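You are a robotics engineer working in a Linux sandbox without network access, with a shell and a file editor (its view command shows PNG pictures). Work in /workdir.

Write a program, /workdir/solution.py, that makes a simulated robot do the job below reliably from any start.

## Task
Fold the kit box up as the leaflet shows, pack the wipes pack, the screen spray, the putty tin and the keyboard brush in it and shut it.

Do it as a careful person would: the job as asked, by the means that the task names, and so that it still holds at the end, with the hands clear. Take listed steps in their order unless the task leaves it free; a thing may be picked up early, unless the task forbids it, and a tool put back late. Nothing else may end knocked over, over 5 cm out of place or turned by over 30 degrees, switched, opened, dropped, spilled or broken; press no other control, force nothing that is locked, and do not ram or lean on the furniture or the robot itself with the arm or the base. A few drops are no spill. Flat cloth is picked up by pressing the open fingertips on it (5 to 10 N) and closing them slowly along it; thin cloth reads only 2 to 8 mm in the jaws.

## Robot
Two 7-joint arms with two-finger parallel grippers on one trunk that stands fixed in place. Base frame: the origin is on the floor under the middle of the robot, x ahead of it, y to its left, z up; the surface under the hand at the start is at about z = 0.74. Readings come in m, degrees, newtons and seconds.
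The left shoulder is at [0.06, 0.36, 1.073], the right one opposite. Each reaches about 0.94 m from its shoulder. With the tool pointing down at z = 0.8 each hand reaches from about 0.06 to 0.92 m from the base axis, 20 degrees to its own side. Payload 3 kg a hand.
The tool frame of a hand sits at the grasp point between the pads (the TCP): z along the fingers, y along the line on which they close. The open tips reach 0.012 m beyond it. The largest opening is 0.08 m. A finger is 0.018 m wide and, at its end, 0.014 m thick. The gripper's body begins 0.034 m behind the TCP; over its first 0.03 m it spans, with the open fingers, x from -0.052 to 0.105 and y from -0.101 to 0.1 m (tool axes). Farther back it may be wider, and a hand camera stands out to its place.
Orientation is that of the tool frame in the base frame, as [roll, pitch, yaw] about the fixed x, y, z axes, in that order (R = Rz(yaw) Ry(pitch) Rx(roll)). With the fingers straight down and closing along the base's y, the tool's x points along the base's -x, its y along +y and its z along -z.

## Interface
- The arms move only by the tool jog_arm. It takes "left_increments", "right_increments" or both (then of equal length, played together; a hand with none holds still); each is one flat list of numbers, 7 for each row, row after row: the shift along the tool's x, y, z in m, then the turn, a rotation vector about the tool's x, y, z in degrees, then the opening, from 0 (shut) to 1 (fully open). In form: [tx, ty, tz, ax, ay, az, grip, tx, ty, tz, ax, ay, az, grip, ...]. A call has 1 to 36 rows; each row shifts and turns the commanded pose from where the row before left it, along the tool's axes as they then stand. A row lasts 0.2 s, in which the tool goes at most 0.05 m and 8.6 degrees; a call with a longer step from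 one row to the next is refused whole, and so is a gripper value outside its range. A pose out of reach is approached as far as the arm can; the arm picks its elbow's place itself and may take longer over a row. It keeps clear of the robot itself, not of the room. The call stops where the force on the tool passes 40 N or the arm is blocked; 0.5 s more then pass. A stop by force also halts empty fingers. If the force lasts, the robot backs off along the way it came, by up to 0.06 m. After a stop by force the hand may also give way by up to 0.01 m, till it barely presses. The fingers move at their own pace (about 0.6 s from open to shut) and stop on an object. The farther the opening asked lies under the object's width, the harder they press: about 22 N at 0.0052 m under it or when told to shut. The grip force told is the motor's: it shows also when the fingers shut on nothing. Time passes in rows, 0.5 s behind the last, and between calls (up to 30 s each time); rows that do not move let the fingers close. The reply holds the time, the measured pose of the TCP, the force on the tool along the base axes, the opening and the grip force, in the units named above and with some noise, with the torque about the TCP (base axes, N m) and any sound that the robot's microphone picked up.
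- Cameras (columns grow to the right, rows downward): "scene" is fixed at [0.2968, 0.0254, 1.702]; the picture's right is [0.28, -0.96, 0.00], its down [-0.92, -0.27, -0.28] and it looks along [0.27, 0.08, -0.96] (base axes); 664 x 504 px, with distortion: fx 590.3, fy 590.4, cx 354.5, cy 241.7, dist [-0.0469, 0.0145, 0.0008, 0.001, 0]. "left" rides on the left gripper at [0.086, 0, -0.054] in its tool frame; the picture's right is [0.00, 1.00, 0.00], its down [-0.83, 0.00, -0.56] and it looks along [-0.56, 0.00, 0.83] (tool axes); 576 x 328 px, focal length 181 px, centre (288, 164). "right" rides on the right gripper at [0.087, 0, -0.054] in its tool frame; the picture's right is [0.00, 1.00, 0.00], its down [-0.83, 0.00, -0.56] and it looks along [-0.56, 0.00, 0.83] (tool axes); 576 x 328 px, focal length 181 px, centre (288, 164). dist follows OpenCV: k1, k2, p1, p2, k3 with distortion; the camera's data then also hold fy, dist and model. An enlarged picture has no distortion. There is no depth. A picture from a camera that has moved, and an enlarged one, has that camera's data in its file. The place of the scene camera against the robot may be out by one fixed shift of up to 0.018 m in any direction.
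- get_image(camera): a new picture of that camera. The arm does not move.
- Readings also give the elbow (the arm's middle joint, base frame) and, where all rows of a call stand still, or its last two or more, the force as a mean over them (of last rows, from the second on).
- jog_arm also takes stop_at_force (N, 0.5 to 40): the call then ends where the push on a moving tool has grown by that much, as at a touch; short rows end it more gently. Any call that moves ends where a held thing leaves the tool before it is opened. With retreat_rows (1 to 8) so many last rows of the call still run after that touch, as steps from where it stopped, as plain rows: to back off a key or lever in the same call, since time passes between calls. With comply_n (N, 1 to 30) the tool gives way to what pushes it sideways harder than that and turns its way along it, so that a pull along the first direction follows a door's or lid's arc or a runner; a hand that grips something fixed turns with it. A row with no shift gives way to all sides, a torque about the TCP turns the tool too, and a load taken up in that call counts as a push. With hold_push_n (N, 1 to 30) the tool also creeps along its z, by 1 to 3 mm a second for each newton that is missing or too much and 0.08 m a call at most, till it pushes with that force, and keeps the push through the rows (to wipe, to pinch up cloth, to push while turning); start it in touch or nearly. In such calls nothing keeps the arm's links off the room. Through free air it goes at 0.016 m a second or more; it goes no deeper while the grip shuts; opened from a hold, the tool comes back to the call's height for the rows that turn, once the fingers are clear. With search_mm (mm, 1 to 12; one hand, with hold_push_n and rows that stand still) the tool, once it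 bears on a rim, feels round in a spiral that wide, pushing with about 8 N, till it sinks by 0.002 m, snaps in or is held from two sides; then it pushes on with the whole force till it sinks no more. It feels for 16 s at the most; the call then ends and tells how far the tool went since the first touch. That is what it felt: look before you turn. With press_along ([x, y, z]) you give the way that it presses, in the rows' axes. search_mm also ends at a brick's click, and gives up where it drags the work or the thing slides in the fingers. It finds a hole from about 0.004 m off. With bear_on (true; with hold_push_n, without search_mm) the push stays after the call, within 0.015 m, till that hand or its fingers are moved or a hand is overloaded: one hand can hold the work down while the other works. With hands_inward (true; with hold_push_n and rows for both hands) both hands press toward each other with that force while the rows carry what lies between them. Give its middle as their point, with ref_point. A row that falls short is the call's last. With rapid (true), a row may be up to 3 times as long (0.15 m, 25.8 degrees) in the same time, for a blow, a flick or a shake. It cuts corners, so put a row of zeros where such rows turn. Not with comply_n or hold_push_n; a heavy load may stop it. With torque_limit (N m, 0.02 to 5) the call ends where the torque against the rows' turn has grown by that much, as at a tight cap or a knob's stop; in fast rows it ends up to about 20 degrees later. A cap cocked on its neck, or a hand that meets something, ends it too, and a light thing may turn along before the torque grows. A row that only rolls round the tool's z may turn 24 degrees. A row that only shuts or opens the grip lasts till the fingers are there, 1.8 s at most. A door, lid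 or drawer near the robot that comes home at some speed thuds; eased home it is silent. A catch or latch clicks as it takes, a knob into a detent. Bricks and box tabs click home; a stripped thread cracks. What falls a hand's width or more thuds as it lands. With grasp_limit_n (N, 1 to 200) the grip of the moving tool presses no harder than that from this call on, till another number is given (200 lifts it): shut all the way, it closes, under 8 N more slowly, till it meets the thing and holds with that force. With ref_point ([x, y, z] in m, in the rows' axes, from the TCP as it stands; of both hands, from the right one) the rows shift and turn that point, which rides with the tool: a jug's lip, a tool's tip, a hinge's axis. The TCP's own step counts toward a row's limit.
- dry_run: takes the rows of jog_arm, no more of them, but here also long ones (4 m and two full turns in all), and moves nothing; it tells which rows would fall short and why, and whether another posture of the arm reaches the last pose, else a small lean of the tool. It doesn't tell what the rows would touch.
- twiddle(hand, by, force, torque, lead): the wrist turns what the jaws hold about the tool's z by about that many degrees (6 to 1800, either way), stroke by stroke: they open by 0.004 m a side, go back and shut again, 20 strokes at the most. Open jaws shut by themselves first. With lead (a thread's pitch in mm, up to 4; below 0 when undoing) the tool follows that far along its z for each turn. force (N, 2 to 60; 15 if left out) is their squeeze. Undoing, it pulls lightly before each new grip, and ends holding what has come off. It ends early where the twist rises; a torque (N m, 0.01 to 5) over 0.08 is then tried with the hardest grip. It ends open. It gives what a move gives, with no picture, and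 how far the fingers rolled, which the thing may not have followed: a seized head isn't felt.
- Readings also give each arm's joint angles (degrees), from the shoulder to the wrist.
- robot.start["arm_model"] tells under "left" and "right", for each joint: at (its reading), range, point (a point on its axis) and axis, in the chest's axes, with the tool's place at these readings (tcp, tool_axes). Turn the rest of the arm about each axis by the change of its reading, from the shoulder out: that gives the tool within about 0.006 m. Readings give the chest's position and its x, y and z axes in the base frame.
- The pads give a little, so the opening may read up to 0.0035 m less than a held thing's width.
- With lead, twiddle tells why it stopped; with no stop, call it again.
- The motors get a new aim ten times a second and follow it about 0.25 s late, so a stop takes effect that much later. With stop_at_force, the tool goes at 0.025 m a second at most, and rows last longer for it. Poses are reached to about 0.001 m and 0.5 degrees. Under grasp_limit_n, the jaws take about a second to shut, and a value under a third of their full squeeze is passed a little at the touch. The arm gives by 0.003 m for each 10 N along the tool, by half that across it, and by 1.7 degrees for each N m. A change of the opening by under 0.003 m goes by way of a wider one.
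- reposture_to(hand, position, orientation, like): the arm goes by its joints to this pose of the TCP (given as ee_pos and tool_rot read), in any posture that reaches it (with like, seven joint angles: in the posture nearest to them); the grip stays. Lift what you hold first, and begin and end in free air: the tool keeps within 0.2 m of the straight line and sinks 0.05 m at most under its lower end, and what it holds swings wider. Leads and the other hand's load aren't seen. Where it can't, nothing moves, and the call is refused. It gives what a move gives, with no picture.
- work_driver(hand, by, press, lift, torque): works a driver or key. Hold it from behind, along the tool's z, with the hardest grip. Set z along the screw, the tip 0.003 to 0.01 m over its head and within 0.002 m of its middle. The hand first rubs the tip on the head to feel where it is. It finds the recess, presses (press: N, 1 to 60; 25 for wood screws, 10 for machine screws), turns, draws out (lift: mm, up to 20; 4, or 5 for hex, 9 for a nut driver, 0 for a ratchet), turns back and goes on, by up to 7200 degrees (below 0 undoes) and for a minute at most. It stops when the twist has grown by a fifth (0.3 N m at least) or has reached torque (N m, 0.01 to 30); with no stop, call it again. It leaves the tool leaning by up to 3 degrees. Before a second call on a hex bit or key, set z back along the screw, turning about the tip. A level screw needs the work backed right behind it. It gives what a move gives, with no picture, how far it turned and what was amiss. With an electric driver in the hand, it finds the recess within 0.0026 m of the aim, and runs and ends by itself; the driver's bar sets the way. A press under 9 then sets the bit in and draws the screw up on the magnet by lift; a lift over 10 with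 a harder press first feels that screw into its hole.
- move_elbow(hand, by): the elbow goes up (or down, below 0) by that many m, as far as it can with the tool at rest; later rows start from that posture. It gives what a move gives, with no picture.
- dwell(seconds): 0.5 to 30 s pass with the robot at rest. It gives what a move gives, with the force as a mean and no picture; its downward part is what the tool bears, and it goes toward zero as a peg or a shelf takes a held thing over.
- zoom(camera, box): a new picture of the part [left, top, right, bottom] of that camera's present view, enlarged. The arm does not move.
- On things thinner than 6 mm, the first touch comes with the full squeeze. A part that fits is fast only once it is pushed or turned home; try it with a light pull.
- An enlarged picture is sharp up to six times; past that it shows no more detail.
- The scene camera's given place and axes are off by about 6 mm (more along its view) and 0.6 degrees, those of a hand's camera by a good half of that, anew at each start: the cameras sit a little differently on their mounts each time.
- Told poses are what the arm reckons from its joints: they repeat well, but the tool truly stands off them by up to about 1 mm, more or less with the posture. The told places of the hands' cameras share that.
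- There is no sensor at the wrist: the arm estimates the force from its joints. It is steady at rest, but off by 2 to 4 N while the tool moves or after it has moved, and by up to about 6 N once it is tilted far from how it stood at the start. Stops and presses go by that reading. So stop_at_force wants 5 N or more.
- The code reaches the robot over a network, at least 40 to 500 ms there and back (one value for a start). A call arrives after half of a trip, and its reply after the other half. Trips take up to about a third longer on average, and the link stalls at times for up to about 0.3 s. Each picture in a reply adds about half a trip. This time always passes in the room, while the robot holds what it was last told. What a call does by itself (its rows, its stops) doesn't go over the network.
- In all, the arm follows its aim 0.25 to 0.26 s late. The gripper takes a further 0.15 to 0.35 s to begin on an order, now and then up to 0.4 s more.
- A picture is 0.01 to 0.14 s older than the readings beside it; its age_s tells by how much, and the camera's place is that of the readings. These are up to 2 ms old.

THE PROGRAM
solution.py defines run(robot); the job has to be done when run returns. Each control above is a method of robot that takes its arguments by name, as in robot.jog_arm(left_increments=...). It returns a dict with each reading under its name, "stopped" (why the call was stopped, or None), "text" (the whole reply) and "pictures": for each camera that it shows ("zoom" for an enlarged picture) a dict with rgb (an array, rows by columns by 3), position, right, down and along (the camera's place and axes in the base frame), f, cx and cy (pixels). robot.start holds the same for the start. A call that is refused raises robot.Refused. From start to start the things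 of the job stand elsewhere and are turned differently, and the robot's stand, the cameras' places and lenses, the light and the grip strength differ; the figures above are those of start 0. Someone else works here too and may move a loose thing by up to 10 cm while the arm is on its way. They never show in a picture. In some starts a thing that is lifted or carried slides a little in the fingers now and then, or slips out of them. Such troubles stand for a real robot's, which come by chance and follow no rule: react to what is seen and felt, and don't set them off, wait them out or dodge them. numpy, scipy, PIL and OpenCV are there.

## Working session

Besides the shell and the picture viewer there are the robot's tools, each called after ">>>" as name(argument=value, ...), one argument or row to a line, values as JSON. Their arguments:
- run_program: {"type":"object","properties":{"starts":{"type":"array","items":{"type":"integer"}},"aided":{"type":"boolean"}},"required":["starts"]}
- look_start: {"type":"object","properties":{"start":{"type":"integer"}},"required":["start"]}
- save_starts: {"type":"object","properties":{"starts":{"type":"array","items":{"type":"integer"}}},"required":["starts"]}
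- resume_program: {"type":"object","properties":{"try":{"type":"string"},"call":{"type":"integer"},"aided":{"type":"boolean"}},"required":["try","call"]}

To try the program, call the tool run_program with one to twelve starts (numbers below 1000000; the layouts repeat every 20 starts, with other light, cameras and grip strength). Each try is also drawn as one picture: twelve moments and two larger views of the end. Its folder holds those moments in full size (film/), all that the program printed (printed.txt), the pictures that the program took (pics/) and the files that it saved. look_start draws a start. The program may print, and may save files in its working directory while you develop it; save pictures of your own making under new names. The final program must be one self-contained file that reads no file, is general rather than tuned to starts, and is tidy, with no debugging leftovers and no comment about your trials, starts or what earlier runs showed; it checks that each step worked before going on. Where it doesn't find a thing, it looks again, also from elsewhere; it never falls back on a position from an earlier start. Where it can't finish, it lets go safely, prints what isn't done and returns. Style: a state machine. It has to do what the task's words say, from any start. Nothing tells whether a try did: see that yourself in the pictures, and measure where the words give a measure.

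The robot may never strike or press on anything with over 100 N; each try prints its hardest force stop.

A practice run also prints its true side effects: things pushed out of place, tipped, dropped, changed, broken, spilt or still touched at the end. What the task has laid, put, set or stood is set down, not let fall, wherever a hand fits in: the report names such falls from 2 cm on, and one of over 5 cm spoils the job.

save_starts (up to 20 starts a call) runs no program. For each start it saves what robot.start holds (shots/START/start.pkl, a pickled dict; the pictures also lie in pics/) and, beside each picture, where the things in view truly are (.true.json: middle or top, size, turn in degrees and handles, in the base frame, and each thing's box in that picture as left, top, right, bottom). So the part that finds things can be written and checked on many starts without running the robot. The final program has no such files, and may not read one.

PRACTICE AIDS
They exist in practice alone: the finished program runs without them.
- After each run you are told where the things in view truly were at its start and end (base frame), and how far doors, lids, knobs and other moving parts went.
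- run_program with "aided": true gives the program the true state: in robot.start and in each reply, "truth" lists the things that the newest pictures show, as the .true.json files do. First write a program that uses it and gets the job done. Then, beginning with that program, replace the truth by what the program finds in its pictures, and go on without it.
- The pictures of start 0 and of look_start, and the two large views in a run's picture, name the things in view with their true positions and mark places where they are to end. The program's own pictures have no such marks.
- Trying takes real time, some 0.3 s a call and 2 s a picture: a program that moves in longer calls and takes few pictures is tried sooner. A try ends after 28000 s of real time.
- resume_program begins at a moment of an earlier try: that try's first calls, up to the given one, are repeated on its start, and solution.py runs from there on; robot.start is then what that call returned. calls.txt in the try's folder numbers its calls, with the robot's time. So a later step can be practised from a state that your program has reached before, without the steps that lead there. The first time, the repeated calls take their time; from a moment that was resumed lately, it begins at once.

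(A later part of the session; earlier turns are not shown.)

>>> resume_program(
  try="054_start1",
  call=3,
  aided=true,
)

```text
start 1: the program ran to its end; ended at 43 s after 19 calls; force stops 2, the hardest at 40 N; side effects: none; picture: runs/056_start1/film.png
truly, at the start (base frame, m): kit box middle [0.563, 0.041, 0.741], turned -6.0 degrees; wipes pack middle [0.794, 0.116, 0.75], turned 81.0 degrees; kit box inside top [0.563, 0.043, 0.743], turned -6.0 degrees; screen spray middle [0.781, 0.29, 0.75], turned 24.0 degrees; putty tin middle [0.743, -0.104, 0.75], turned -140.0 degrees; keyboard brush middle [0.803, -0.006, 0.749], turned -148.0 degrees; kit box inner wall middle [0.546, -0.122, 0.741], turned to 0.0 degrees (shut 90.0, open 0.0); kit box wall top middle [0.549, -0.095, 0.741], turned to -0.0 degrees (shut 90.0, open 0.0); kit box front wall middle [0.552, -0.067, 0.741], turned to -0.0 degrees (shut 90.0, open 0.0); kit box left front ear middle [0.449, -0.057, 0.741], turned to -0.0 degrees (shut 90.0, open 0.0); kit box lid middle [0.586, 0.252, 0.741], turned to 0.0 degrees (shut 90.0, open 0.0); kit box lid flap middle [0.596, 0.351, 0.741], turned to 0.0 degrees (shut 90.0, open 0.0); kit box right front ear middle [0.655, -0.079, 0.741], turned to -0.0 degrees (shut 90.0, open 0.0); kit box right lid wing middle [0.679, 0.246, 0.741], turned to 0.0 degrees (shut 90.0, open 0.0); kit box left lid wing middle [0.493, 0.265, 0.741], turned to 0.0 degrees (shut 90.0, open 0.0); kit box back wall middle [0.575, 0.149, 0.741], turned to -0.0 degrees (shut 90.0, open 0.0)
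truly, at the end (base frame, m): kit box middle [0.599, 0.035, 0.741], turned -5.0 degrees; wipes pack middle [0.794, 0.116, 0.75], turned 81.0 degrees; kit box inside top [0.599, 0.036, 0.743], turned -5.0 degrees; screen spray middle [0.781, 0.29, 0.75], turned 24.0 degrees; putty tin middle [0.743, -0.104, 0.75], turned -140.0 degrees; keyboard brush middle [0.803, -0.006, 0.749], turned -148.0 degrees; kit box left side middle [0.496, 0.044, 0.742], turned to 0.1 degrees (shut 90.0, open 0.0); kit box left back ear middle [0.505, 0.152, 0.742], turned to 0.9 degrees (shut 90.0, open 0.0); kit box left front ear middle [0.486, -0.066, 0.742], turned to 0.8 degrees (shut 90.0, open 0.0); kit box back wall middle [0.608, 0.143, 0.741], turned to 0.0 degrees (shut 90.0, open 0.0); kit box front wall middle [0.589, -0.074, 0.742], turned to 0.1 degrees (shut 90.0, open 0.0); kit box wall top middle [0.587, -0.101, 0.742], turned to -0.0 degrees (shut 90.0, open 0.0); kit box inner wall middle [0.584, -0.129, 0.742], turned to -0.1 degrees (shut 90.0, open 0.0); kit box left lid wing middle [0.525, 0.258, 0.742], turned to 0.0 degrees (shut 90.0, open 0.0); kit box right side middle [0.702, 0.026, 0.742], turned to 0.3 degrees (shut 90.0, open 0.0); folded teal t-shirt middle [0.614, -0.379, 0.769], turned -89.0 degrees
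truly, parts that move: kit box inner wall turns from 90 (shut) to 0 (open) degrees: 0 at the start, -0.1 to 0 on the way, -0.1 at the end; kit box wall top turns from 90 (shut) to 0 (open) degrees: -0 at the start, -0 to -0 on the way, -0 at the end; kit box front wall turns from 90 (shut) to 0 (open) degrees: -0 at the start, -0 to 0.4 on the way, 0.1 at the end; kit box left front ear turns from 90 (shut) to 0 (open) degrees: -0 at the start, -0 to 0.8 on the way, 0.8 at the end; kit box lid turns from 90 (shut) to 0 (open) degrees: 0 at the start, 0 to 0 on the way, 0 at the end; kit box lid flap turns from 90 (shut) to 0 (open) degrees: 0 at the start, 0 to 0 on the way, 0 at the end; kit box right front ear turns from 90 (shut) to 0 (open) degrees: -0 at the start, -0 to -0 on the way, 0 at the end; kit box right lid wing turns from 90 (shut) to 0 (open) degrees: 0 at the start, 0 to 0.1 on the way, 0.1 at the end
pressed -10.8 t=15 | L [93.6 -1.1 13.5] F[-5.9  3.9 27.2] w77 | R [  -0.4 -330.1  232.3] F[0.2 0.3 0.8] w80 |  box[0. 0. 1.] yaw-6 tilt0
      [28.1 77.4 -9. ]
shut t=22 | L [94.6 -2.2 13.6] F[-0.7  2.6 25.2] w72 | R [  -0.3 -330.2  232.2] F[0.6 0.4 0.3] w80 |  box[ 3.1 -0.7  1. ] yaw-6 tilt0
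      [ 7.2 75.2 -5. ] 13.1
g0.5 t=23 | L [94.3 -2.3 14.2] F[ 2.5  0.5 23.5] w72 | R [  -0.2 -330.3  232.1] F[0.4 0.6 0.4] w80 | rs=2 box[ 3.1 -0.7  1. ] yaw-6 tilt0
      [ 13.2 103.9  -6. ] 13.0
g2 t=25 | L [94.1 -2.3 15.3] F[ 5.   0.  22.9] w71 | R [  -0.2 -330.3  232.1] F[1.  0.5 0.4] w80 | rs=4 box[ 3.1 -0.7  1. ] yaw-6 tilt0
      [  4.3 103.   -7. ] 12.2
g4 t=26 | L [93.4 -2.  17. ] F[ 6.5  0.1 21.5] w71 | R [  -0.2 -330.3  232.1] F[1.1 0.  0.5] w80 | rs=7 box[ 3.1 -0.7  1. ] yaw-6 tilt0
      [  2.  105.8  -9. ] 12.5
g8 t=28 | L [87.9 -3.3 18. ] F[-9.1  2.9 27.1] w44 | R [  -0.3 -330.2  232.2] F[ 1.9 -0.3  0.3] w80 |  box[12.2 -1.7  1. ] yaw-6 tilt0
      [ -0.6 120.6  -5. ] 1.4
rel t=30 | L [94.3 -1.2 82.2] F[-0.5  0.2 -0.6] w80 | R [   0.1 -330.3  231.9] F[ 1.5 -0.   0.3] w80 |  box[15.2 -1.4  1. ] yaw-5 tilt0
pressed -8.1 t=37 | L [-93.4  -1.2  13.6] F[-7.   4.4 28.7] w75 | R [ -21.1 -328.2  232.4] F[ 1.2 -0.6  0.3] w80 |  box[0. 0. 1.] yaw-5 tilt0
      [ 13.3 -25.9  10. ]
   ! ['stopped in row 1 (left hand): the force on the tool passed its limit at 40 N (the readings are from after the stop); the commanded pose is now the measured one']
shut t=39 | L [-91.8  -1.4  14. ] F[ 0.  -0.3  2.4] w66 | R [ -20.6 -328.1  232. ] F[ 1.5 -0.2  0.5] w80 | lbe=1 lfe=0 ls=1 box[11.  1.  1.] yaw-4 tilt0
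      [-8.4  4.3 -3. ] 0.0
   ! ['stopped in row 2 (left hand): the force on the tool passed its limit at 40 N (the readings are from after the stop); the commanded pose is now the measured one']
g0.5 t=40 | L [-91.5  -1.9  15.3] F[ 1.2 -2.1  2.5] w31 | R [ -20.6 -328.2  232.1] F[ 1.  -1.1  0.4] w80 | lbe=1 lfe=1 box[21.3 -2.2  2. ] yaw-5 tilt0
      [10.4  6.9  5. ] 0.2
rel t=42 | L [-95.4  -0.4  81.1] F[-0.5 -1.2 -0.1] w80 | R [ -20.7 -328.3  232. ] F[ 0.7 -0.9  1.2] w80 | lbe=1 lfe=1 box[21.2 -1.2  1. ] yaw-5 tilt0
```

```bash
cd /workdir; ls; ls dev tmp; cat dev/lib0.py
```

```text
dev
pics
runs
shots
solution.py
start0
tmp
dev:
e1.py
e10.py
e11.py
e12.py
e13.py
e14.py
e15.py
e16.py
e17.py
e18.py
e19.py
e2.py
e20.py
e21.py
e22.py
e23.py
e24.py
e25.py
e26.py
e27.py
e28.py
e29.py
e3.py
e30.py
e31.py
e32.py
e33.py
e34.py
e35.py
e36.py
e4.py
e5.py
e6.py
e7.py
e8.py
e9.py
lib0.py

tmp:
a.png
b.png
ev.py
geo.py
ik.py
m0.png
m1.png
m2.png
m3.png
mont.py
p.sh
rect.py
t1.py
t2.py
t3.py
t4.py
t5.py
t6.py
top.py
import json, math
import numpy as np
from scipy.spatial.transform import Rotation as Rot
np.set_printoptions(precision=1, suppress=True, linewidth=200)
HANDS = ('left', 'right')

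def unit(v):
    v = np.asarray(v, float); return v / np.linalg.norm(v)
def rot(axis, deg):
    return Rot.from_rotvec(unit(axis) * math.radians(deg)).as_matrix()
def frame(z, x=None, y=None):
    z = unit(z)
    if x is not None:
        x = unit(np.asarray(x, float) - z * np.dot(x, z)); y = np.cross(z, x)
    else:
        y = unit(np.asarray(y, float) - z * np.dot(y, z)); x = np.cross(y, z)
    return np.column_stack([x, y, z])

class Bot:
    def __init__(s, robot):
        s.r = robot; s.last = robot.start; s.truth = {}
        s.take(robot.start)
        s.cmd = {h: s.pose(h) for h in HANDS}
        s.grip = {h: min(1.0, s.last[h + '_width'] / 0.08) for h in HANDS}
        for h in HANDS:
            if s.grip[h] < 0.06: s.grip[h] = 0.0
    def take(s, r):
        if 'left_ee_pos' in r: s.last = r
        s.now = {}
        for t in r.get('truth') or []:
            s.truth[t['name']] = t; s.now[t['name']] = t
        return r
    def pose(s, h):
        return np.array(s.last[h + '_ee_pos'], float), Rot.from_euler('xyz', s.last[h + '_tool_rot'], degrees=True).as_matrix()
    def force(s, h): return np.array(s.last[h + '_ft_force'])
    def sync(s, h): s.cmd[h] = s.pose(h)
    def go(s, left=None, right=None, step=0.04, turn=8.0, settle=0, **kw):
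        """left/right: list of (p, R[, grip]) way points, played together."""
        way = {h: w for h, w in (('left', left), ('right', right)) if w is not None}
        way = {h: ([w] if isinstance(w, tuple) else list(w)) for h, w in way.items()}
        n = max(len(w) for w in way.values())
        poses = {h: [] for h in way}
        cur = {h: (*s.cmd[h], s.grip[h]) for h in way}
        for i in range(n):
            nxt = {}; k = 1
            for h, w in way.items():
                t = w[min(i, len(w) - 1)]
                p = cur[h][0] if t[0] is None else np.asarray(t[0], float)
                R = cur[h][1] if t[1] is None else t[1]
                g = t[2] if len(t) > 2 else cur[h][2]
                rv = Rot.from_matrix(cur[h][1].T @ R).as_rotvec()
                nxt[h] = (p, R, g, rv)
                k = max(k, math.ceil(np.linalg.norm(p - cur[h][0]) / step - 1e-6), math.ceil(math.degrees(np.linalg.norm(rv)) / turn - 1e-6))
            for h in way:
                p, R, g, rv = nxt[h]
                for j in range(1, k + 1):
                    poses[h].append((cur[h][0] + (p - cur[h][0]) * j / k, cur[h][1] @ Rot.from_rotvec(rv * j / k).as_matrix(), g))
                cur[h] = (p, R, g)
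        for h in way: poses[h] += [poses[h][-1]] * settle
        N = len(next(iter(poses.values())))
        for a in range(0, N, 36):
            args = {}
            for h in way:
                p0, R0 = s.cmd[h]; rows = []
                for p, R, g in poses[h][a:a + 36]:
                    rows += [*(R0.T @ (p - p0)), *np.degrees(Rot.from_matrix(R0.T @ R).as_rotvec()), g]
                    p0, R0 = p, R
                args[h + '_increments'] = [float(v) for v in rows]
                s.cmd[h] = (p0, R0); s.grip[h] = g
            r = s.take(s.r.jog_arm(**args, **kw))
            extra = [l for l in r['text'].split('\n') if not l.startswith(('t:', 'left_', 'right_', 'chest', 'left joints', 'right joints'))]
            extra = [l[:160] for l in extra if 'changed by as much as was asked' not in l and not l.startswith('stops so far')]
            if extra: print('   !', extra)
            if 'out of reach' in r['text']:
                joints(s); s.log('SHORT'); raise SystemExit
            if r['stopped'] or 'hold_push_n' in kw or 'comply_n' in kw:
                for h in way: s.sync(h)
            if r['stopped']: break
        return r
    def zoom_at(s, P, half, cam='scene'):
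        c = s.scene
        d = np.asarray(P) - c['position']; z = d @ c['along']
        u = c['cx'] + c['f'] * (d @ c['right']) / z; v = c['cy'] + c['f'] * (d @ c['down']) / z
        w = half * c['f'] / z; hh = w * 504 / 664
        u = min(max(u, w), 664 - w); v = min(max(v, hh), 504 - hh)
        return s.take(s.r.zoom(camera=cam, box=[int(u - w), int(v - hh), int(u + w), int(v + hh)]))
    def box(s):
        t = s.truth['kit box']; c = np.array(t['centre'])
        yaw = t['yaw']
        for n in ('kit box lid', 'kit box back wall'):
            pass
        s.Rb = rot([0, 0, 1], yaw); s.ob = np.array([c[0], c[1], 0.74])
    def P(s, x, y, z): return s.ob + s.Rb @ np.array([x, y, z]) / 1000
    def B(s, p): return s.Rb.T @ (np.asarray(p) - s.ob) * 1000
    def F(s, z, x=None, y=None): return s.Rb @ frame(z, x, y)
    def log(s, tag=''):
        out = f"{tag} t={s.last['t']:.0f}"
        for h in HANDS:
            out += f" | {h[0].upper()} {s.B(s.pose(h)[0])} F{s.Rb.T @ s.force(h)} w{s.last[h + '_width'] * 1000:.0f}"
        short = lambda n: ''.join(w[0] for w in n.split()[2:]) if n not in ('kit box lid flap',) else 'flap'
        out += ' | ' + ' '.join(f"{short(n)}={t['now']:.0f}" for n, t in sorted(s.now.items()) if 'now' in t and abs(t['now']) > 0.4)
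        if 'kit box' in s.now:
            t = s.now['kit box']; out += f" box{s.B(t['centre'])} yaw{t['yaw']:.0f} tilt{t['tilt']}"
        print(out)
def cs(a): return math.cos(math.radians(a)), math.sin(math.radians(a))
DOWN = frame([0, 0, -1], x=[-1, 0, 0])
def Rx(a): return rot([1, 0, 0], a)
def Ry(a): return rot([0, 1, 0], a)
def Rz(a): return rot([0, 0, 1], a)
def at(b, pt, R, tp=(0, 0, 12), w=None):
    p = b.P(*(np.asarray(pt, float) - R @ np.asarray(tp, float)))
    return (p, b.Rb @ R) if w is None else (p, b.Rb @ R, w / 80)
def press(b, h, F, d=(0, 0, -1), n=4):
    """plain position push along d until the force has grown by F"""
    d = np.asarray(d, float); f0 = -b.force(h) @ d
    for i in range(n + 4):
        f = -b.force(h) @ d - f0
        if abs(f - F) < max(1.5, 0.12 * F): break
        s = min(0.006, (F - f) * 0.0003 + (0.002 if f < 2 else 0))
        b.go(**{h: (b.cmd[h][0] + d * s, None)}, step=0.002, settle=2)
    return f
def shift(b, h, v): return (b.cmd[h][0] + b.Rb @ np.asarray(v, float) / 1000, None)
def joints(b): print('   J', b.last['left_joint angles'], b.last['right_joint angles'])
def resumed(robot, start=1):
    import pickle
    b = Bot(robot); b.scene = pickle.load(open(f'/workdir/shots/{start}/start.pkl', 'rb'))['pictures']['scene']; b.box(); return b

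TOE = (-8.6, 0, 12)
def LEN(sg): return frame([0, 0, -1], x=[sg, 0, 0])
def TRV(sg): return frame([0, 0, -1], x=[0, sg, 0])

from scipy.optimize import least_squares
import pickle
MODEL = pickle.load(open('/workdir/shots/0/start.pkl', 'rb'))['arm_model']
def chain_fk(h, q):
    m = MODEL[h]; R = np.eye(3); p = np.array([0, 0, 1.073]); pts = []
    for ax, pt, a0, a in zip(m['axis'], np.array(m['point']), m['at'], q):
        pts.append(R @ pt + p); r = rot(ax, a - a0); p = p + R @ (pt - r @ pt); R = R @ r
    S, E, W = pts[0], pts[3], pts[4]
    u = unit(W - S); up = unit(np.array([0, 0, 1]) - u * u[2])
    sw = math.degrees(math.atan2((E - S) @ np.cross(up, u), (E - S) @ up)) * (1 if h == 'left' else -1)
    return R @ np.array(m['tcp']) + p, R @ np.array(m['tool_axes']).T, sw
def posture(b, h, pose, sw=42):
    p, R = pose[:2]; lo, hi = np.array(MODEL[h]['range']).T
    yaw = math.degrees(math.atan2(-R[1, 0], -R[0, 0])) * (1 if h == 'left' else -1)
    if yaw > 80: yaw -= 360
    def res(q):
        pp, RR, s = chain_fk(h, q)
        return np.r_[(pp - p) * 1000, np.degrees(Rot.from_matrix(R.T @ RR).as_rotvec()) * 2, s - sw]
    q = least_squares(res, [20 - sw * 0.8, 45, sw * 1.1, 120, -sw, 40, np.clip(55 + yaw, -200, 110)], bounds=(lo + 3, hi - 3), max_nfev=60).x
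    r = b.take(b.r.reposture_to(hand=h, position=[float(v) for v in p], orientation=[float(v) for v in Rot.from_matrix(R).as_euler('xyz', degrees=True)], like=[float(v) for v in q]))
    b.sync(h); print('   posture', h, q, r[h + '_joint angles'], r['t'], r['stopped'])
def swivels(b): print('   swivel', [round(chain_fk(h, b.last[h + '_joint angles'])[2]) for h in HANDS], b.last['left_joint angles'], b.last['right_joint angles'])

def edge(hx, L, th, lam, pre, zmin=5.5):
    """toe (outward, height) for a panel at angle th"""
    c, s = cs(th)
    if th < 90 - lam:
        ex, ez = hx + L * c + 1.5 * s, 1.5 + L * s - 1.5 * c
        z = max(zmin, ez - 8); x = ex - (ez - z) * math.tan(math.radians(lam))
        return x - pre, z
    r = L - 8
    return hx + r * c + (1.5 - pre) * s, 1.5 + r * s - (1.5 - pre) * c

def pt(C, B, s, off=1.5):
    return (84 + 49 * cs(C)[0] + s * cs(C + B)[0] + off * cs(C + B)[1], 1.5 + 49 * cs(C)[1] + s * cs(C + B)[1] - off * cs(C + B)[0])
def clog(b, tag):
    if 'kit box lid' in b.now:
        t = b.now['kit box lid']; c = b.B(t['centre']); B = t['now']
        print('  C=%.0f' % (math.degrees(math.atan2(c[2] - 1.5, c[1] - 84) - math.atan2(79 * cs(B)[1], 49 + 79 * cs(B)[0]))), end=' ')
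    b.log(tag)
```

```bash
cd /workdir; cat dev/e6.py; echo ------; cat dev/e9.py; echo ------; cat dev/e13.py; echo -----; cat dev/e14.py; echo -----; cat dev/e16.py
```

```text
def run(robot):
    b = Bot(robot); b.scene = robot.start['pictures']['scene']; b.box()
    b.zoom_at(b.P(0, 0, 0), 0.14)
    Y = 15
    RH = Ry(20) @ DOWN
    b.go(left=[at(b, (-138, 60, 150), DOWN, (-8.6, 0, 12), 60), at(b, (-134, Y, 4), DOWN, (-8.6, 0, 12))],
         right=[at(b, (100, -20, 150), RH, (-8.6, 0, 12), 80), at(b, (103, Y, 6), RH, (-8.6, 0, 12))], settle=2)
    press(b, 'left', 4); z0 = b.B(b.pose('left')[0])[2] - 12 + 0.2
    b.go(left=at(b, (-132, Y, z0), DOWN, (-8.6, 0, 12)), step=0.002, settle=2)
    press(b, 'right', 18); b.box()
    pre = 7
    def arc(a): return at(b, (78.8 - (207 - pre) * cs(a)[0], Y, z0 + (207 - pre) * cs(a)[1]), Ry(-min(a,30) / 3) @ DOWN, (-8.6, 0, 12))
    b.go(left=arc(0), step=0.002, settle=2)
    b.go(left=[arc(a) for a in (3, 6, 10, 15, 20, 25, 30, 35, 40, 45, 50)], step=0.02, settle=1); b.log('a50')
    b.go(left=[arc(a) for a in (45, 40, 35, 30)], step=0.01, settle=1); b.log('a30')
    b.go(right=[shift(b, 'right', (0, 0, 10)), shift(b, 'right', (8, 0, 30)), shift(b, 'right', (20, 0, 60))], step=0.005, settle=1); b.log('off')
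    b.go(left=[at(b, (-150, Y, 60), DOWN, (-8.6, 0, 12))], step=0.01, settle=1); b.log('free')
    b.take(robot.dwell(seconds=10)); b.log('10s'); b.box()
    # near wall pinned by L, far edge lifted by R
    th = b.now['kit box right side']['now']
    ex, ez = 157.6 + 49.5 * cs(th)[0], 49.5 * cs(th)[1]; L = math.hypot(ex, ez); a0 = math.degrees(math.atan2(ez, ex))
    b.go(left=[at(b, (-98, Y, 30), DOWN, w=80), at(b, (-98, Y, 6), DOWN)], right=[at(b, (ex - 70, Y, 60), Ry(10) @ DOWN, (8.6, 0, 12), 60), at(b, (ex - 72, Y, 4), Ry(10) @ DOWN, (8.6, 0, 12))], settle=2)
    press(b, 'left', 18); b.log('down'); b.box()
    def arc2(a, pre=5):
        return at(b, (-78.8 + (L - pre) * cs(a + a0)[0], Y, 4 - ez + (L - pre) * cs(a + a0)[1]), Ry(10) @ DOWN, (8.6, 0, 12))
    b.go(right=arc2(0), step=0.002, settle=2); b.log('push')
    b.go(right=[arc2(a) for a in (3, 6, 10, 15, 20)], step=0.02, settle=1); b.log('a20')
    b.go(right=[arc2(a, 8) for a in (25, 30, 35, 40, 45)], step=0.02, settle=1); b.log('a45'); joints(b)
    b.take(robot.dwell(seconds=5)); b.log('5s')
    b.go(right=[arc2(a, 8) for a in (40, 35, 30, 25)], step=0.01, settle=1); b.log('a25')
    b.go(left=[shift(b, 'left', (0, 0, 10)), shift(b, 'left', (-8, 0, 30)), shift(b, 'left', (-20, 0, 60))], step=0.005, settle=1); b.log('off')
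    b.go(right=[at(b, (150, Y, 60), Ry(10) @ DOWN, (8.6, 0, 12))], step=0.01, settle=1); b.log('free')
------
def run(robot):
    b = Bot(robot); b.box()
    Y = 0
    def toe(sg, x, z, beta=10): return at(b, (sg * x, Y, z), Ry(sg * beta) @ frame([0, 0, -1], x=[sg, 0, 0]), (-8.6, 0, 12), 70)
    def xz(th):
        c, s = cs(th)
        ex, ez = 78.8 + 49.5 * c + 1.5 * s, 1.5 + 49.5 * s - 1.5 * c
        if th <= 80:
            z = max(4.5, min(ez - 13, 32)); return ex - (ez - z) * math.tan(math.radians(10)), z
        return 78.8 + 1.5 / s + 30.5 * c / s, 32
    def way(sg, ths, pre): return [toe(sg, xz(t)[0] - pre, xz(t)[1], 10 + max(0, t - 90) / 4) for t in ths]
    def sq(ths, pre, **kw): b.go(left=way(-1, ths, pre), right=way(1, ths, pre), **kw)
    b.go(right=[at(b, (150, 0, 120), Rz(-90 * k) @ DOWN) for k in (0, -1, -2)], turn=20, rapid=True)
    b.go(left=[toe(-1, 140, 60), toe(-1, 132, 4.5)], right=[toe(1, 140, 60), toe(1, 132, 4.5)], settle=1)
    sq([20, 30, 40, 50, 60, 70, 80], 4, step=0.005); b.log('80')
    sq([95, 110], 3, step=0.005); b.log('110')
    sq([125], 3, step=0.005); b.log('125')
    sq([135], 2, step=0.005); b.log('135'); joints(b)
    b.take(robot.dwell(seconds=4))
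    sq([120, 100, 80, 55], -3, step=0.01, settle=1); b.log('rel')
    b.box()
    TR = Rx(15) @ Rz(90) @ DOWN
    b.go(left=[at(b, (-130, 30, 130), DOWN, w=80), at(b, (0, 100, 100), DOWN), at(b, (0, 100, 6), DOWN)], right=[at(b, (130, -50, 130), Rz(180) @ DOWN, w=0), at(b, (120, -170, 100), TR)], settle=1)
    press(b, 'left', 15); b.log('held'); b.box()
    for sg, name in ((1, 'right'), (-1, 'left')):
        ths = b.truth[f'kit box {name} side']['now']
        def ear(ph, extra=0, z=25):
            c, s = cs(ph); off = 17 * abs(c) + 8.6 * abs(s) + 1.5 + extra
            return at(b, (sg * (78.8 + 30 * cs(ths)[0] - 36 * s + off * c), -80.7 - 36 * c - off * s, z), TR)
        b.go(right=[ear(-10, 12, 90), ear(-10, 12)], settle=1)
        b.go(right=[ear(p) for p in (0, 20, 40, 60, 80)], step=0.015, settle=1); b.log('e80')
        b.go(right=[ear(p) for p in (100, 120, 140)], step=0.015, settle=1); b.log('e140'); joints(b)
        b.go(right=[ear(p) for p in (120, 100, 80, 60, 45)] + [ear(45, 10, 90)], step=0.02, settle=1); b.log('rel')
    robot.get_image(camera='right'); robot.get_image(camera='left')
------
def run(robot):
    b = resumed(robot)
    b.zoom_at(b.P(0, -80, 20), 0.10); b.box()
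    TR = Rx(15) @ Rz(90) @ DOWN; XL = 42
    b.go(left=[at(b, (-130, 30, 130), DOWN, w=80), at(b, (XL, 100, 100), DOWN), at(b, (XL, 100, 6), DOWN)], right=[at(b, (130, -50, 130), Rz(180) @ DOWN, w=0), at(b, (120, -170, 100), TR)], settle=1)
    press(b, 'left', 20); b.box()
    for sg, name in ((1, 'right'), (-1, 'left')):
        def ear(ph, extra=0, z=25):
            c, s = cs(ph); off = 17 * abs(c) + 8.6 * abs(s) + 1.5 + extra
            return at(b, (sg * (78.8 + 30 * cs(77)[0] - 36 * s + off * c), -80.7 - 36 * c - off * s, z), TR)
        b.go(right=[ear(-10, 12, 90), ear(-10, 12)], settle=0)
        b.go(right=[ear(p) for p in (0, 20, 40, 60, 80, 100, 115)], step=0.015, settle=1); b.log('e115')
        b.go(right=[ear(p) for p in (100, 80, 60, 40)] + [ear(35, 10, 90)], step=0.02); b.log('rel')
    T0 = Rz(90) @ DOWN; TOE = (-8.6, 0, 12)
    def toe(y, z, beta=0): return at(b, (0, y, z), Rx(beta) @ T0, TOE, 0)
    b.go(right=[toe(-195, 100), toe(-193, 4)], settle=2)
    press(b, 'right', 4); z0 = b.B(b.pose('right')[0])[2] - 12 + 0.2
    b.go(right=toe(-191, z0), step=0.002, settle=2)
    def arc(a, r=102 - 6): return toe(-84 - r * cs(a)[0], z0 + r * cs(a)[1], min(a, 30) / 3)
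    b.go(right=arc(0), step=0.002, settle=1)
    b.go(right=[arc(a) for a in (4, 8, 14, 20, 30, 40, 50)], step=0.012, settle=1); b.log('a50')
    b.go(right=[arc(a) for a in (40, 30, 25)] + [arc(22, 112)], step=0.012, settle=1); b.log('rel')
    W = 30; XR = -40
    def B(y, z, w=W): return at(b, (XR, y, z), DOWN, (0, w / 2 + 14.3, 12), w)
    def chain(a, T, d):
        return np.array([-84 - 49.2 * cs(a)[0] - d * cs(T)[0] - 1.5 * cs(T)[1], 1.5 + 49.2 * cs(a)[1] + d * cs(T)[1] - 1.5 * cs(T)[0]])
    def face(a, T, beta=-18, drop=14):
        e = chain(a, T, 55) + drop * np.array([cs(beta)[1], -cs(beta)[0]])
        return B(e[0] + 2.5, e[1])
    b.go(right=[B(-205, 45), B(-198, 18)], settle=1)
    b.go(right=[face(*p) for p in ((14, 21), (20, 35), (24, 50), (26, 65), (26, 80), (26, 95), (26, 108))], step=0.01, settle=1); b.log('T108')
    def on(a, T): e = chain(a, T, 41); return B(e[0] + 2 * cs(T)[1], e[1] + 1.5 * cs(T)[0])
    b.go(right=[on(45, 118), on(60, 130), on(72, 146), on(80, 162)], step=0.01, settle=1); b.log('80,162')
    b.go(right=[on(86, 172), on(92, 180)], step=0.005, settle=1); b.log('92,180')
    def straddle(yA, z, w): return at(b, (XR, yA + w / 2, z), DOWN, w=w)
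    b.go(right=[straddle(-87, 46, 30)], step=0.003, settle=1); b.log('z46')
    b.go(right=[straddle(-83, 38, 30)], step=0.003, settle=1); b.log('z38')
    b.go(right=[straddle(-83, 25, 28), straddle(-83, 14, 24)], step=0.005, settle=1); b.log('z14')
    b.go(right=[straddle(-84, 14, w) for w in (18, 12)] + [(None, None, 0)], step=0.005, settle=3); b.log('shut')
    b.go(right=[(None, None, 0.3)], settle=3); b.log('opened'); b.go(right=shift(b, 'right', (0, 0, 100)), settle=1); b.log('off')
    robot.get_image(camera='right')
-----
def run(robot):
    b = resumed(robot)
    def st(yA, z, w, R=DOWN): return at(b, (-40, yA + w / 2, z), R, w=w)
    b.go(right=[st(-87, 6, 29), st(-87, 11, 29)], step=0.003, settle=2); b.log('up')
    b.go(right=[st(-86, 11, 22), st(-86, 11, 20)[:2] + (0,)], step=0.003, settle=3); b.log('shut'); print(b.last['right_grasp_force'])
    b.take(robot.dwell(seconds=6)); b.log('6s')
    for i in range(3):
        w = b.last['right_width'] * 1000
        b.go(right=[(None, None, (w + 3.5) / 80)] * 2 + [(None, None, 0)], settle=2); b.log('again')
    robot.get_image(camera='left')
    b.take(robot.zoom(camera='left', box=[208, 150, 368, 241]))
-----

def run(robot):
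    b = resumed(robot)
    b.zoom_at(b.P(0, -60, 20), 0.1); b.box()
    T0 = Rz(90) @ DOWN
    b.go(right=[at(b, (0, -81, 100), DOWN, w=0), at(b, (0, -81, 56), DOWN)], settle=1); b.log('above')
    for F in (8, 8, 8):
        press(b, 'right', F); b.log('pressed')
    print(b.last['text'])
    b.go(right=shift(b, 'right', (0, 0, 40)), settle=1); b.log('off')
    b.go(right=[at(b, (0, -200, 150), DOWN)], left=[at(b, (0, 60, 150), Rz(90) @ DOWN), at(b, (0, 0, 60), Rz(90) @ DOWN)], settle=1)
    robot.get_image(camera='left')
    b.take(robot.zoom(camera='left', box=[168, 0, 408, 137]))
```

```bash
cd /workdir; cat dev/e19.py; echo ------; cat dev/e22.py; echo ------; cat dev/e33.py; echo -----; cat dev/e34.py
```

```text
def about(pose, b, pivot, Rb, frac=1.0, axis=None, a=0):
    """pose (world) turned about an axis through pivot (box frame)"""
    p, R = pose; c = b.P(*pivot); ax = b.Rb @ np.asarray(axis, float)
    return (c + rot(ax, a) @ (p - c), rot(ax, a * frac) @ R)
def run(robot):
    b = resumed(robot)
    b.zoom_at(b.P(0, 150, 0), 0.17); b.box()
    TL = Rx(-15) @ TRV(1)
    b.go(right=[at(b, (0, -81, 80), TRV(-1), w=80), at(b, (0, -81, 55), TRV(-1))], left=[at(b, (-120, 200, 150), TRV(1), w=0), at(b, (-120, 140, 100), TL)], settle=1)
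    press(b, 'right', 20); b.box(); b.log('held')
    for sg in (-1, 1):
        def ear(ph, extra=0, z=25):
            c, s = cs(ph); off = 17 * abs(c) + 8.6 * abs(s) + 1.5 + extra
            return at(b, (sg * (78.8 - 36 * s + off * c), 80.7 + 36 * c + off * s, z), TL)
        b.go(left=[ear(-10, 12, 90), ear(-10, 12)])
        b.go(left=[ear(p) for p in (0, 20, 40, 60, 80, 100, 120, 135, 145)], step=0.015, settle=1); b.log('e145')
        b.take(robot.dwell(seconds=2))
        b.go(left=[ear(p) for p in (120, 100, 80, 60)] + [ear(55, 10, 90)], step=0.02); b.log('rel')
    b.go(right=[at(b, (0, -81, 90), TRV(-1)), at(b, (0, -81, 90), DOWN, w=30), at(b, (0, -81, 26), DOWN), (None, None, 0)], settle=3); b.log('pinch')
    home = b.cmd['right']
    for sg in (-1, 1):
        b.go(left=[at(b, (sg * 60, 220, 70), TRV(1), w=60), at(b, (sg * 95, 220, 50), LEN(sg)), at(b, (sg * 95, 220, 5), LEN(sg))], settle=1)
        press(b, 'left', 28); b.log('pin')
        f = lambda a: about(home, b, (sg * 74.5, 0, 1.5), None, 0.75, (0, sg, 0), a)
        b.go(right=[f(a) for a in (10, 20, 30, 40, 50)], step=0.02, settle=1); b.log('roll'); joints(b)
        b.go(right=[f(a) for a in (40, 30, 22)], step=0.02, settle=1); b.log('back')
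        b.go(left=[shift(b, 'left', (0, 0, 10)), shift(b, 'left', (sg * 5, 0, 60))], step=0.01)
        b.go(right=[f(a) for a in (10, 0)], step=0.02, settle=1); b.log('down')
    b.go(left=[at(b, (0, 312, 70), TRV(1), w=70), at(b, (0, 312, 5), TRV(1))], settle=1)
    press(b, 'left', 28); b.log('pin')
    def f(a):
        p, R = home; c = b.P(0, 291, 1.5); B = b.P(0, 108, 1.5); ax = b.Rb @ np.array([-1., 0, 0])
        B2 = c + rot(ax, a) @ (B - c); t = max(a * 0.6, a - 14)
        return (B2 + rot(ax, t) @ (p - B), rot(ax, t) @ R)
    b.go(right=[f(a) for a in (10, 20, 30, 40, 48)], step=0.03, settle=1); b.log('pitch'); joints(b)
    b.go(right=[f(a) for a in (40, 30, 20)], step=0.03, settle=1); b.log('back')
    b.go(left=[shift(b, 'left', (0, 0, 10)), shift(b, 'left', (0, 5, 60))], step=0.01)
    b.go(right=[f(a) for a in (10, 0)], step=0.02, settle=1); b.log('down')
    b.go(right=[(None, None, 0.4)] * 3 + [shift(b, 'right', (0, 0, 70))], settle=1); b.log('free')
------

def flick(b, h, f, hx, L, pre, ths=(12, 28, 45, 60), z0=None):
    b.go(**{h: [f(hx + L + 5, 40, 3), f(hx + L + 5, 3, 3)]}, settle=1)
    press(b, h, 4)
    z0 = 3 + (b.pose(h)[0][2] - f(hx + L + 5, 3, 3)[0][2]) * 1000 + 0.1
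    b.go(**{h: [f(hx + L + 5, z0, 3), f(hx + L + 1, z0, 3), f(hx + L - 2, z0 - 0.3, 3), f(hx + L - pre, z0 - 1, 3)]}, step=0.004, settle=1); b.log(f'pushed z0={z0:.1f}')
    arc = lambda th: f(hx + (L - pre) * cs(th)[0], z0 - 1 + (L - pre * 0.6) * cs(th)[1], 3 + th / 8)
    b.go(**{h: [arc(t) for t in ths]}, step=0.04, settle=1); b.log('up')
    b.go(**{h: [f(hx + L + 8, 35, 5), f(hx + L + 8, 60, 3)]}, step=0.02, settle=1); b.log('rel')
def run(robot):
    b = Bot(robot); b.scene = robot.start['pictures']['scene']; b.box()
    b.zoom_at(b.P(0, 0, 0), 0.15)
    posture(b, 'left', at(b, (0, 200, 200), TRV(1)), 45); posture(b, 'right', at(b, (0, -120, 200), TRV(-1)), 45)
    b.go(left=[at(b, (0, 70, 60), TRV(1), w=80), at(b, (0, 70, 5), TRV(1))], settle=1)
    press(b, 'left', 30); b.box(); b.log('held')
    for sg, pre in ((-1, 7), (1, 7)):
        def f(x, z, lam): return at(b, (sg * x, -70, z), Ry(sg * lam) @ TRV(-1), (0, -sg * 40, 12), 80)
        flick(b, 'right', f, 78.8, 49.5, pre); b.box()
    b.go(left=[shift(b, 'left', (0, 0, 10)), shift(b, 'left', (0, 0, 80)), at(b, (0, 330, 80), TRV(1), w=40)], right=[at(b, (0, -70, 90), TRV(-1))] * 2 + [at(b, (0, 150, 90), TRV(-1), w=70)], step=0.03)
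    b.go(right=at(b, (0, 150, 5), TRV(-1)), settle=1)
    b.zoom_at(b.P(0, 220, 0), 0.12)
    press(b, 'right', 30); b.log('held')
    def f(y, z, lam): return at(b, (0, y, z), Rx(3 - lam) @ TRV(1), TOE, 40)
    flick(b, 'left', f, 291, 40, 9)
------

def run(robot):
    b = resumed(robot)
    b.zoom_at(b.P(0, 200, 0), 0.15); b.box()
    b.go(left=shift(b, 'left', (0, 0, 120)), right=shift(b, 'right', (0, 0, 120)))
    posture(b, 'left', at(b, (0, 330, 200), TRV(1)), 50); posture(b, 'right', at(b, (0, 0, 200), TRV(-1)), 45)
    b.go(right=[at(b, (0, 150, 100), TRV(-1), w=60), at(b, (0, 150, 5), TRV(-1))], left=[at(b, (0, 320, 100), TRV(1), w=80)], settle=1)
    press(b, 'right', 32); b.box()
    for sg, top in ((1, 170), (-1, 100)):
        R = Ry(sg * 5) @ Rx(-22) @ TRV(1)
        def f(th, pre):
            x, z = edge(74.5, 38.2, th, 5, pre, 4)
            return at(b, (sg * x, 255, z), R, (0, sg * 40, 12), 80)
        b.go(left=[at(b, (sg * 125, 255, 60), R, (0, sg * 40, 12), 80), f(14, -10)], settle=1)
        b.go(left=[f(t, p) for t, p in ((14, 4), (18, 6), (22, 6), (30, 6), (45, 6), (60, 6), (75, 5), (90, 3), (100, 2), (110, 4), (130, 3), (150, 3), (170, 4)) if t <= top], step=0.008, settle=4)
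        b.go(left=[f(t, p) for t, p in ((150, 0), (120, -2), (100, -4), (85, -6), (60, -6), (40, -6)) if top - 100 < t < top] + [at(b, (sg * 110, 255, 60), R, (0, sg * 40, 12), 80)], step=0.015, settle=1); b.log('rel'); b.box()
    R = Rx(-15) @ TRV(1)
    def f(th, pre):
        y, z = edge(291, 40, th, 15, pre)
        return at(b, (0, y, z), R, TOE, 40)
    b.go(left=[at(b, (0, 340, 60), R, TOE, 40), f(18, -5)], settle=1)
    b.go(left=[f(18, 2), f(25, 3), f(35, 3), f(45, 3), f(60, 3), f(75, 3), f(90, 3), f(110, 3), f(130, 3), f(150, 2), f(170, 4)], step=0.008, settle=15)
    b.go(left=[f(150, 0), f(120, -2), f(100, -4), f(80, -6), at(b, (0, 310, 70), R, TOE, 40)], step=0.015, settle=1)
    b.go(right=[shift(b, 'right', (0, 0, 10)), shift(b, 'right', (0, 0, 90))], step=0.02, settle=1); b.log('free')
    b.zoom_at(b.P(0, 110, 20), 0.08); b.box()
    RH = Rx(33) @ TRV(-1); TL = Rx(-15) @ TRV(1)
    b.go(right=[at(b, (0, -60, 100), TRV(-1), w=80), at(b, (0, -86, 70), RH), at(b, (0, -86, 55), RH)], left=[at(b, (0, 290, 100), TL, w=0)], settle=1)
    press(b, 'right', 22); b.box()
    for sg in (-1, 1):
        def ear(ph, extra=0, z=25):
            c, s = cs(ph); off = 17 * abs(c) + 8.6 * abs(s) + 1.5 + extra
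            return at(b, (sg * (78.8 - 36 * s + off * c), 80.7 + 36 * c + off * s, z), TL)
        b.go(left=[ear(70, 10, 90), ear(70, 10)])
        b.go(left=[ear(p) for p in (80, 100, 120, 135, 150, 162, 170)], step=0.015, settle=2)
        b.go(left=[ear(p) for p in (150, 120, 100, 80)] + [ear(75, 10, 90)], step=0.02)
    b.go(right=[shift(b, 'right', (0, 0, 10)), shift(b, 'right', (0, -10, 60)), at(b, (0, -330, 200), TRV(-1))], left=[shift(b, 'left', (0, 0, 10))] * 2 + [at(b, (0, 0, 110), DOWN, w=30)])
    b.box()
    b.go(left=[at(b, (0, -81, 80), DOWN), at(b, (0, -81, 26), DOWN), (None, None, 0)], settle=3); b.log('pinch')
    p0, R0 = b.cmd['left']; c = b.P(0, 84, 1.5); ax = b.Rb @ np.array([-1., 0, 0])
    f = lambda a, e=0: (c + rot(ax, a) @ (p0 - c), rot(ax, a - e) @ R0)
    b.go(left=[f(t, -2) for t in range(10, 91, 10)], step=0.04, settle=15)
    b.go(left=[f(t) for t in range(80, -1, -10)], step=0.04, settle=1)
    b.go(left=[(None, None, 0.4)] * 3 + [shift(b, 'left', (0, 0, 80))], settle=1); b.log('free')
    b.zoom_at(b.P(0, 110, 40), 0.07); b.box()
    b.go(left=[at(b, (0, -40, 230), DOWN), at(b, (0, 320, 230), TRV(1), w=80)])
    b.go(right=[at(b, (0, -100, 100), RH, w=80), at(b, (0, -86, 70), RH), at(b, (0, -86, 55), RH)], settle=1)
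    press(b, 'right', 28); b.zoom_at(b.P(0, 110, 80), 0.1); clog(b, 'stand'); b.box()
    def V(C, B, s, xb, lam, beta=21.7):
        c, sn = cs(C + B); u = np.array([0, c, sn]); y, z = pt(C, B, s, 1.5 - 80 * cs(beta)[1])
        return at(b, (xb, y, z), rot(u, beta) @ Rx(-lam) @ TRV(1), (-8.6, -40, 12), 80)
    b.go(left=[V(30, 0, 190, -118, 42), V(30, 0, 147, -118, 42)], settle=1); clog(b, 'under')
    b.go(left=[V(44, 1, 147, -118, 42), V(58, 2, 145, -118, 45), V(72, 4, 140, -118, 50), V(85, 6, 135, -118, 56), V(87, 6, 100, -118, 56)], step=0.03, settle=1); clog(b, '93'); swivels(b)
    b.go(left=[V(88, 6, 100, -95, 56)], step=0.01, settle=1); clog(b, 'x95')
    b.go(left=[V(88, 8, 100, -75, 56)], step=0.01, settle=1); clog(b, 'x75')
    for B in (25, 40, 50, 60):
        b.go(left=[V(90, B, 100, -75, 62 - B)], step=0.01, settle=1); clog(b, f'B{B}')
    b.zoom_at(b.P(0, 20, 60), 0.12); robot.get_image(camera='right')
-----

def run(robot):
    b = resumed(robot)
    b.zoom_at(b.P(0, 40, 80), 0.1); b.box()
    def V(C, B, s, xb, lam, beta=21.7):
        c, sn = cs(C + B); u = np.array([0, c, sn]); y, z = pt(C, B, s, 1.5 - 80 * cs(beta)[1])
        return at(b, (xb, y, z), rot(u, beta) @ Rx(-lam) @ TRV(1), (-8.6, -40, 12), 80)
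    b.go(left=[V(90, 15, 100, -118, 60), V(90, 30, 100, -118, 60)], step=0.02, settle=1); clog(b, 'B30')
    b.go(left=[V(90, 30, 100, -95, 60)], step=0.01, settle=1); clog(b, 'x95')
    b.go(left=[V(90, 30, 100, -70, 60)], step=0.01, settle=1); clog(b, 'x75')
    if b.now['kit box left lid wing']['now'] < 85: return
    for B in (45, 55, 65):
        b.go(left=[V(90, B, 100, -70, 90 - B)], step=0.01, settle=1, stop_at_force=12); clog(b, f'B{B}')
    def f(y, z, lam): return at(b, (0, y, z), Rx(-lam) @ TRV(1), TOE, 80)
    on = lambda C, B, s, lam: f(*pt(C, B, s), lam)
    b.go(left=[V(90, 65, 100, -85, 25, 12), V(90, 65, 100, -85, 25, 0)], step=0.01, settle=1); clog(b, 'level')
    b.go(left=[V(90, B, 100, -85, 15, 0) for B in (70, 75, 80, 85)], step=0.005, settle=1); clog(b, '85')
    b.go(left=[V(90, 90, 100, -85, 15, 0)], step=0.005, settle=1); clog(b, '90')
    b.go(left=[shift(b, 'left', (0, 0, 10))], step=0.004, settle=1); clog(b, 'up10')
    b.go(left=[shift(b, 'left', (0, 30, 100))], step=0.02, settle=1); clog(b, 'up')
    b.go(right=[shift(b, 'right', (0, -3, 8)), shift(b, 'right', (0, -60, 80))], step=0.02)
    b.take(robot.dwell(seconds=30)); b.zoom_at(b.P(0, 0, 40), 0.12); clog(b, '30s')
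```

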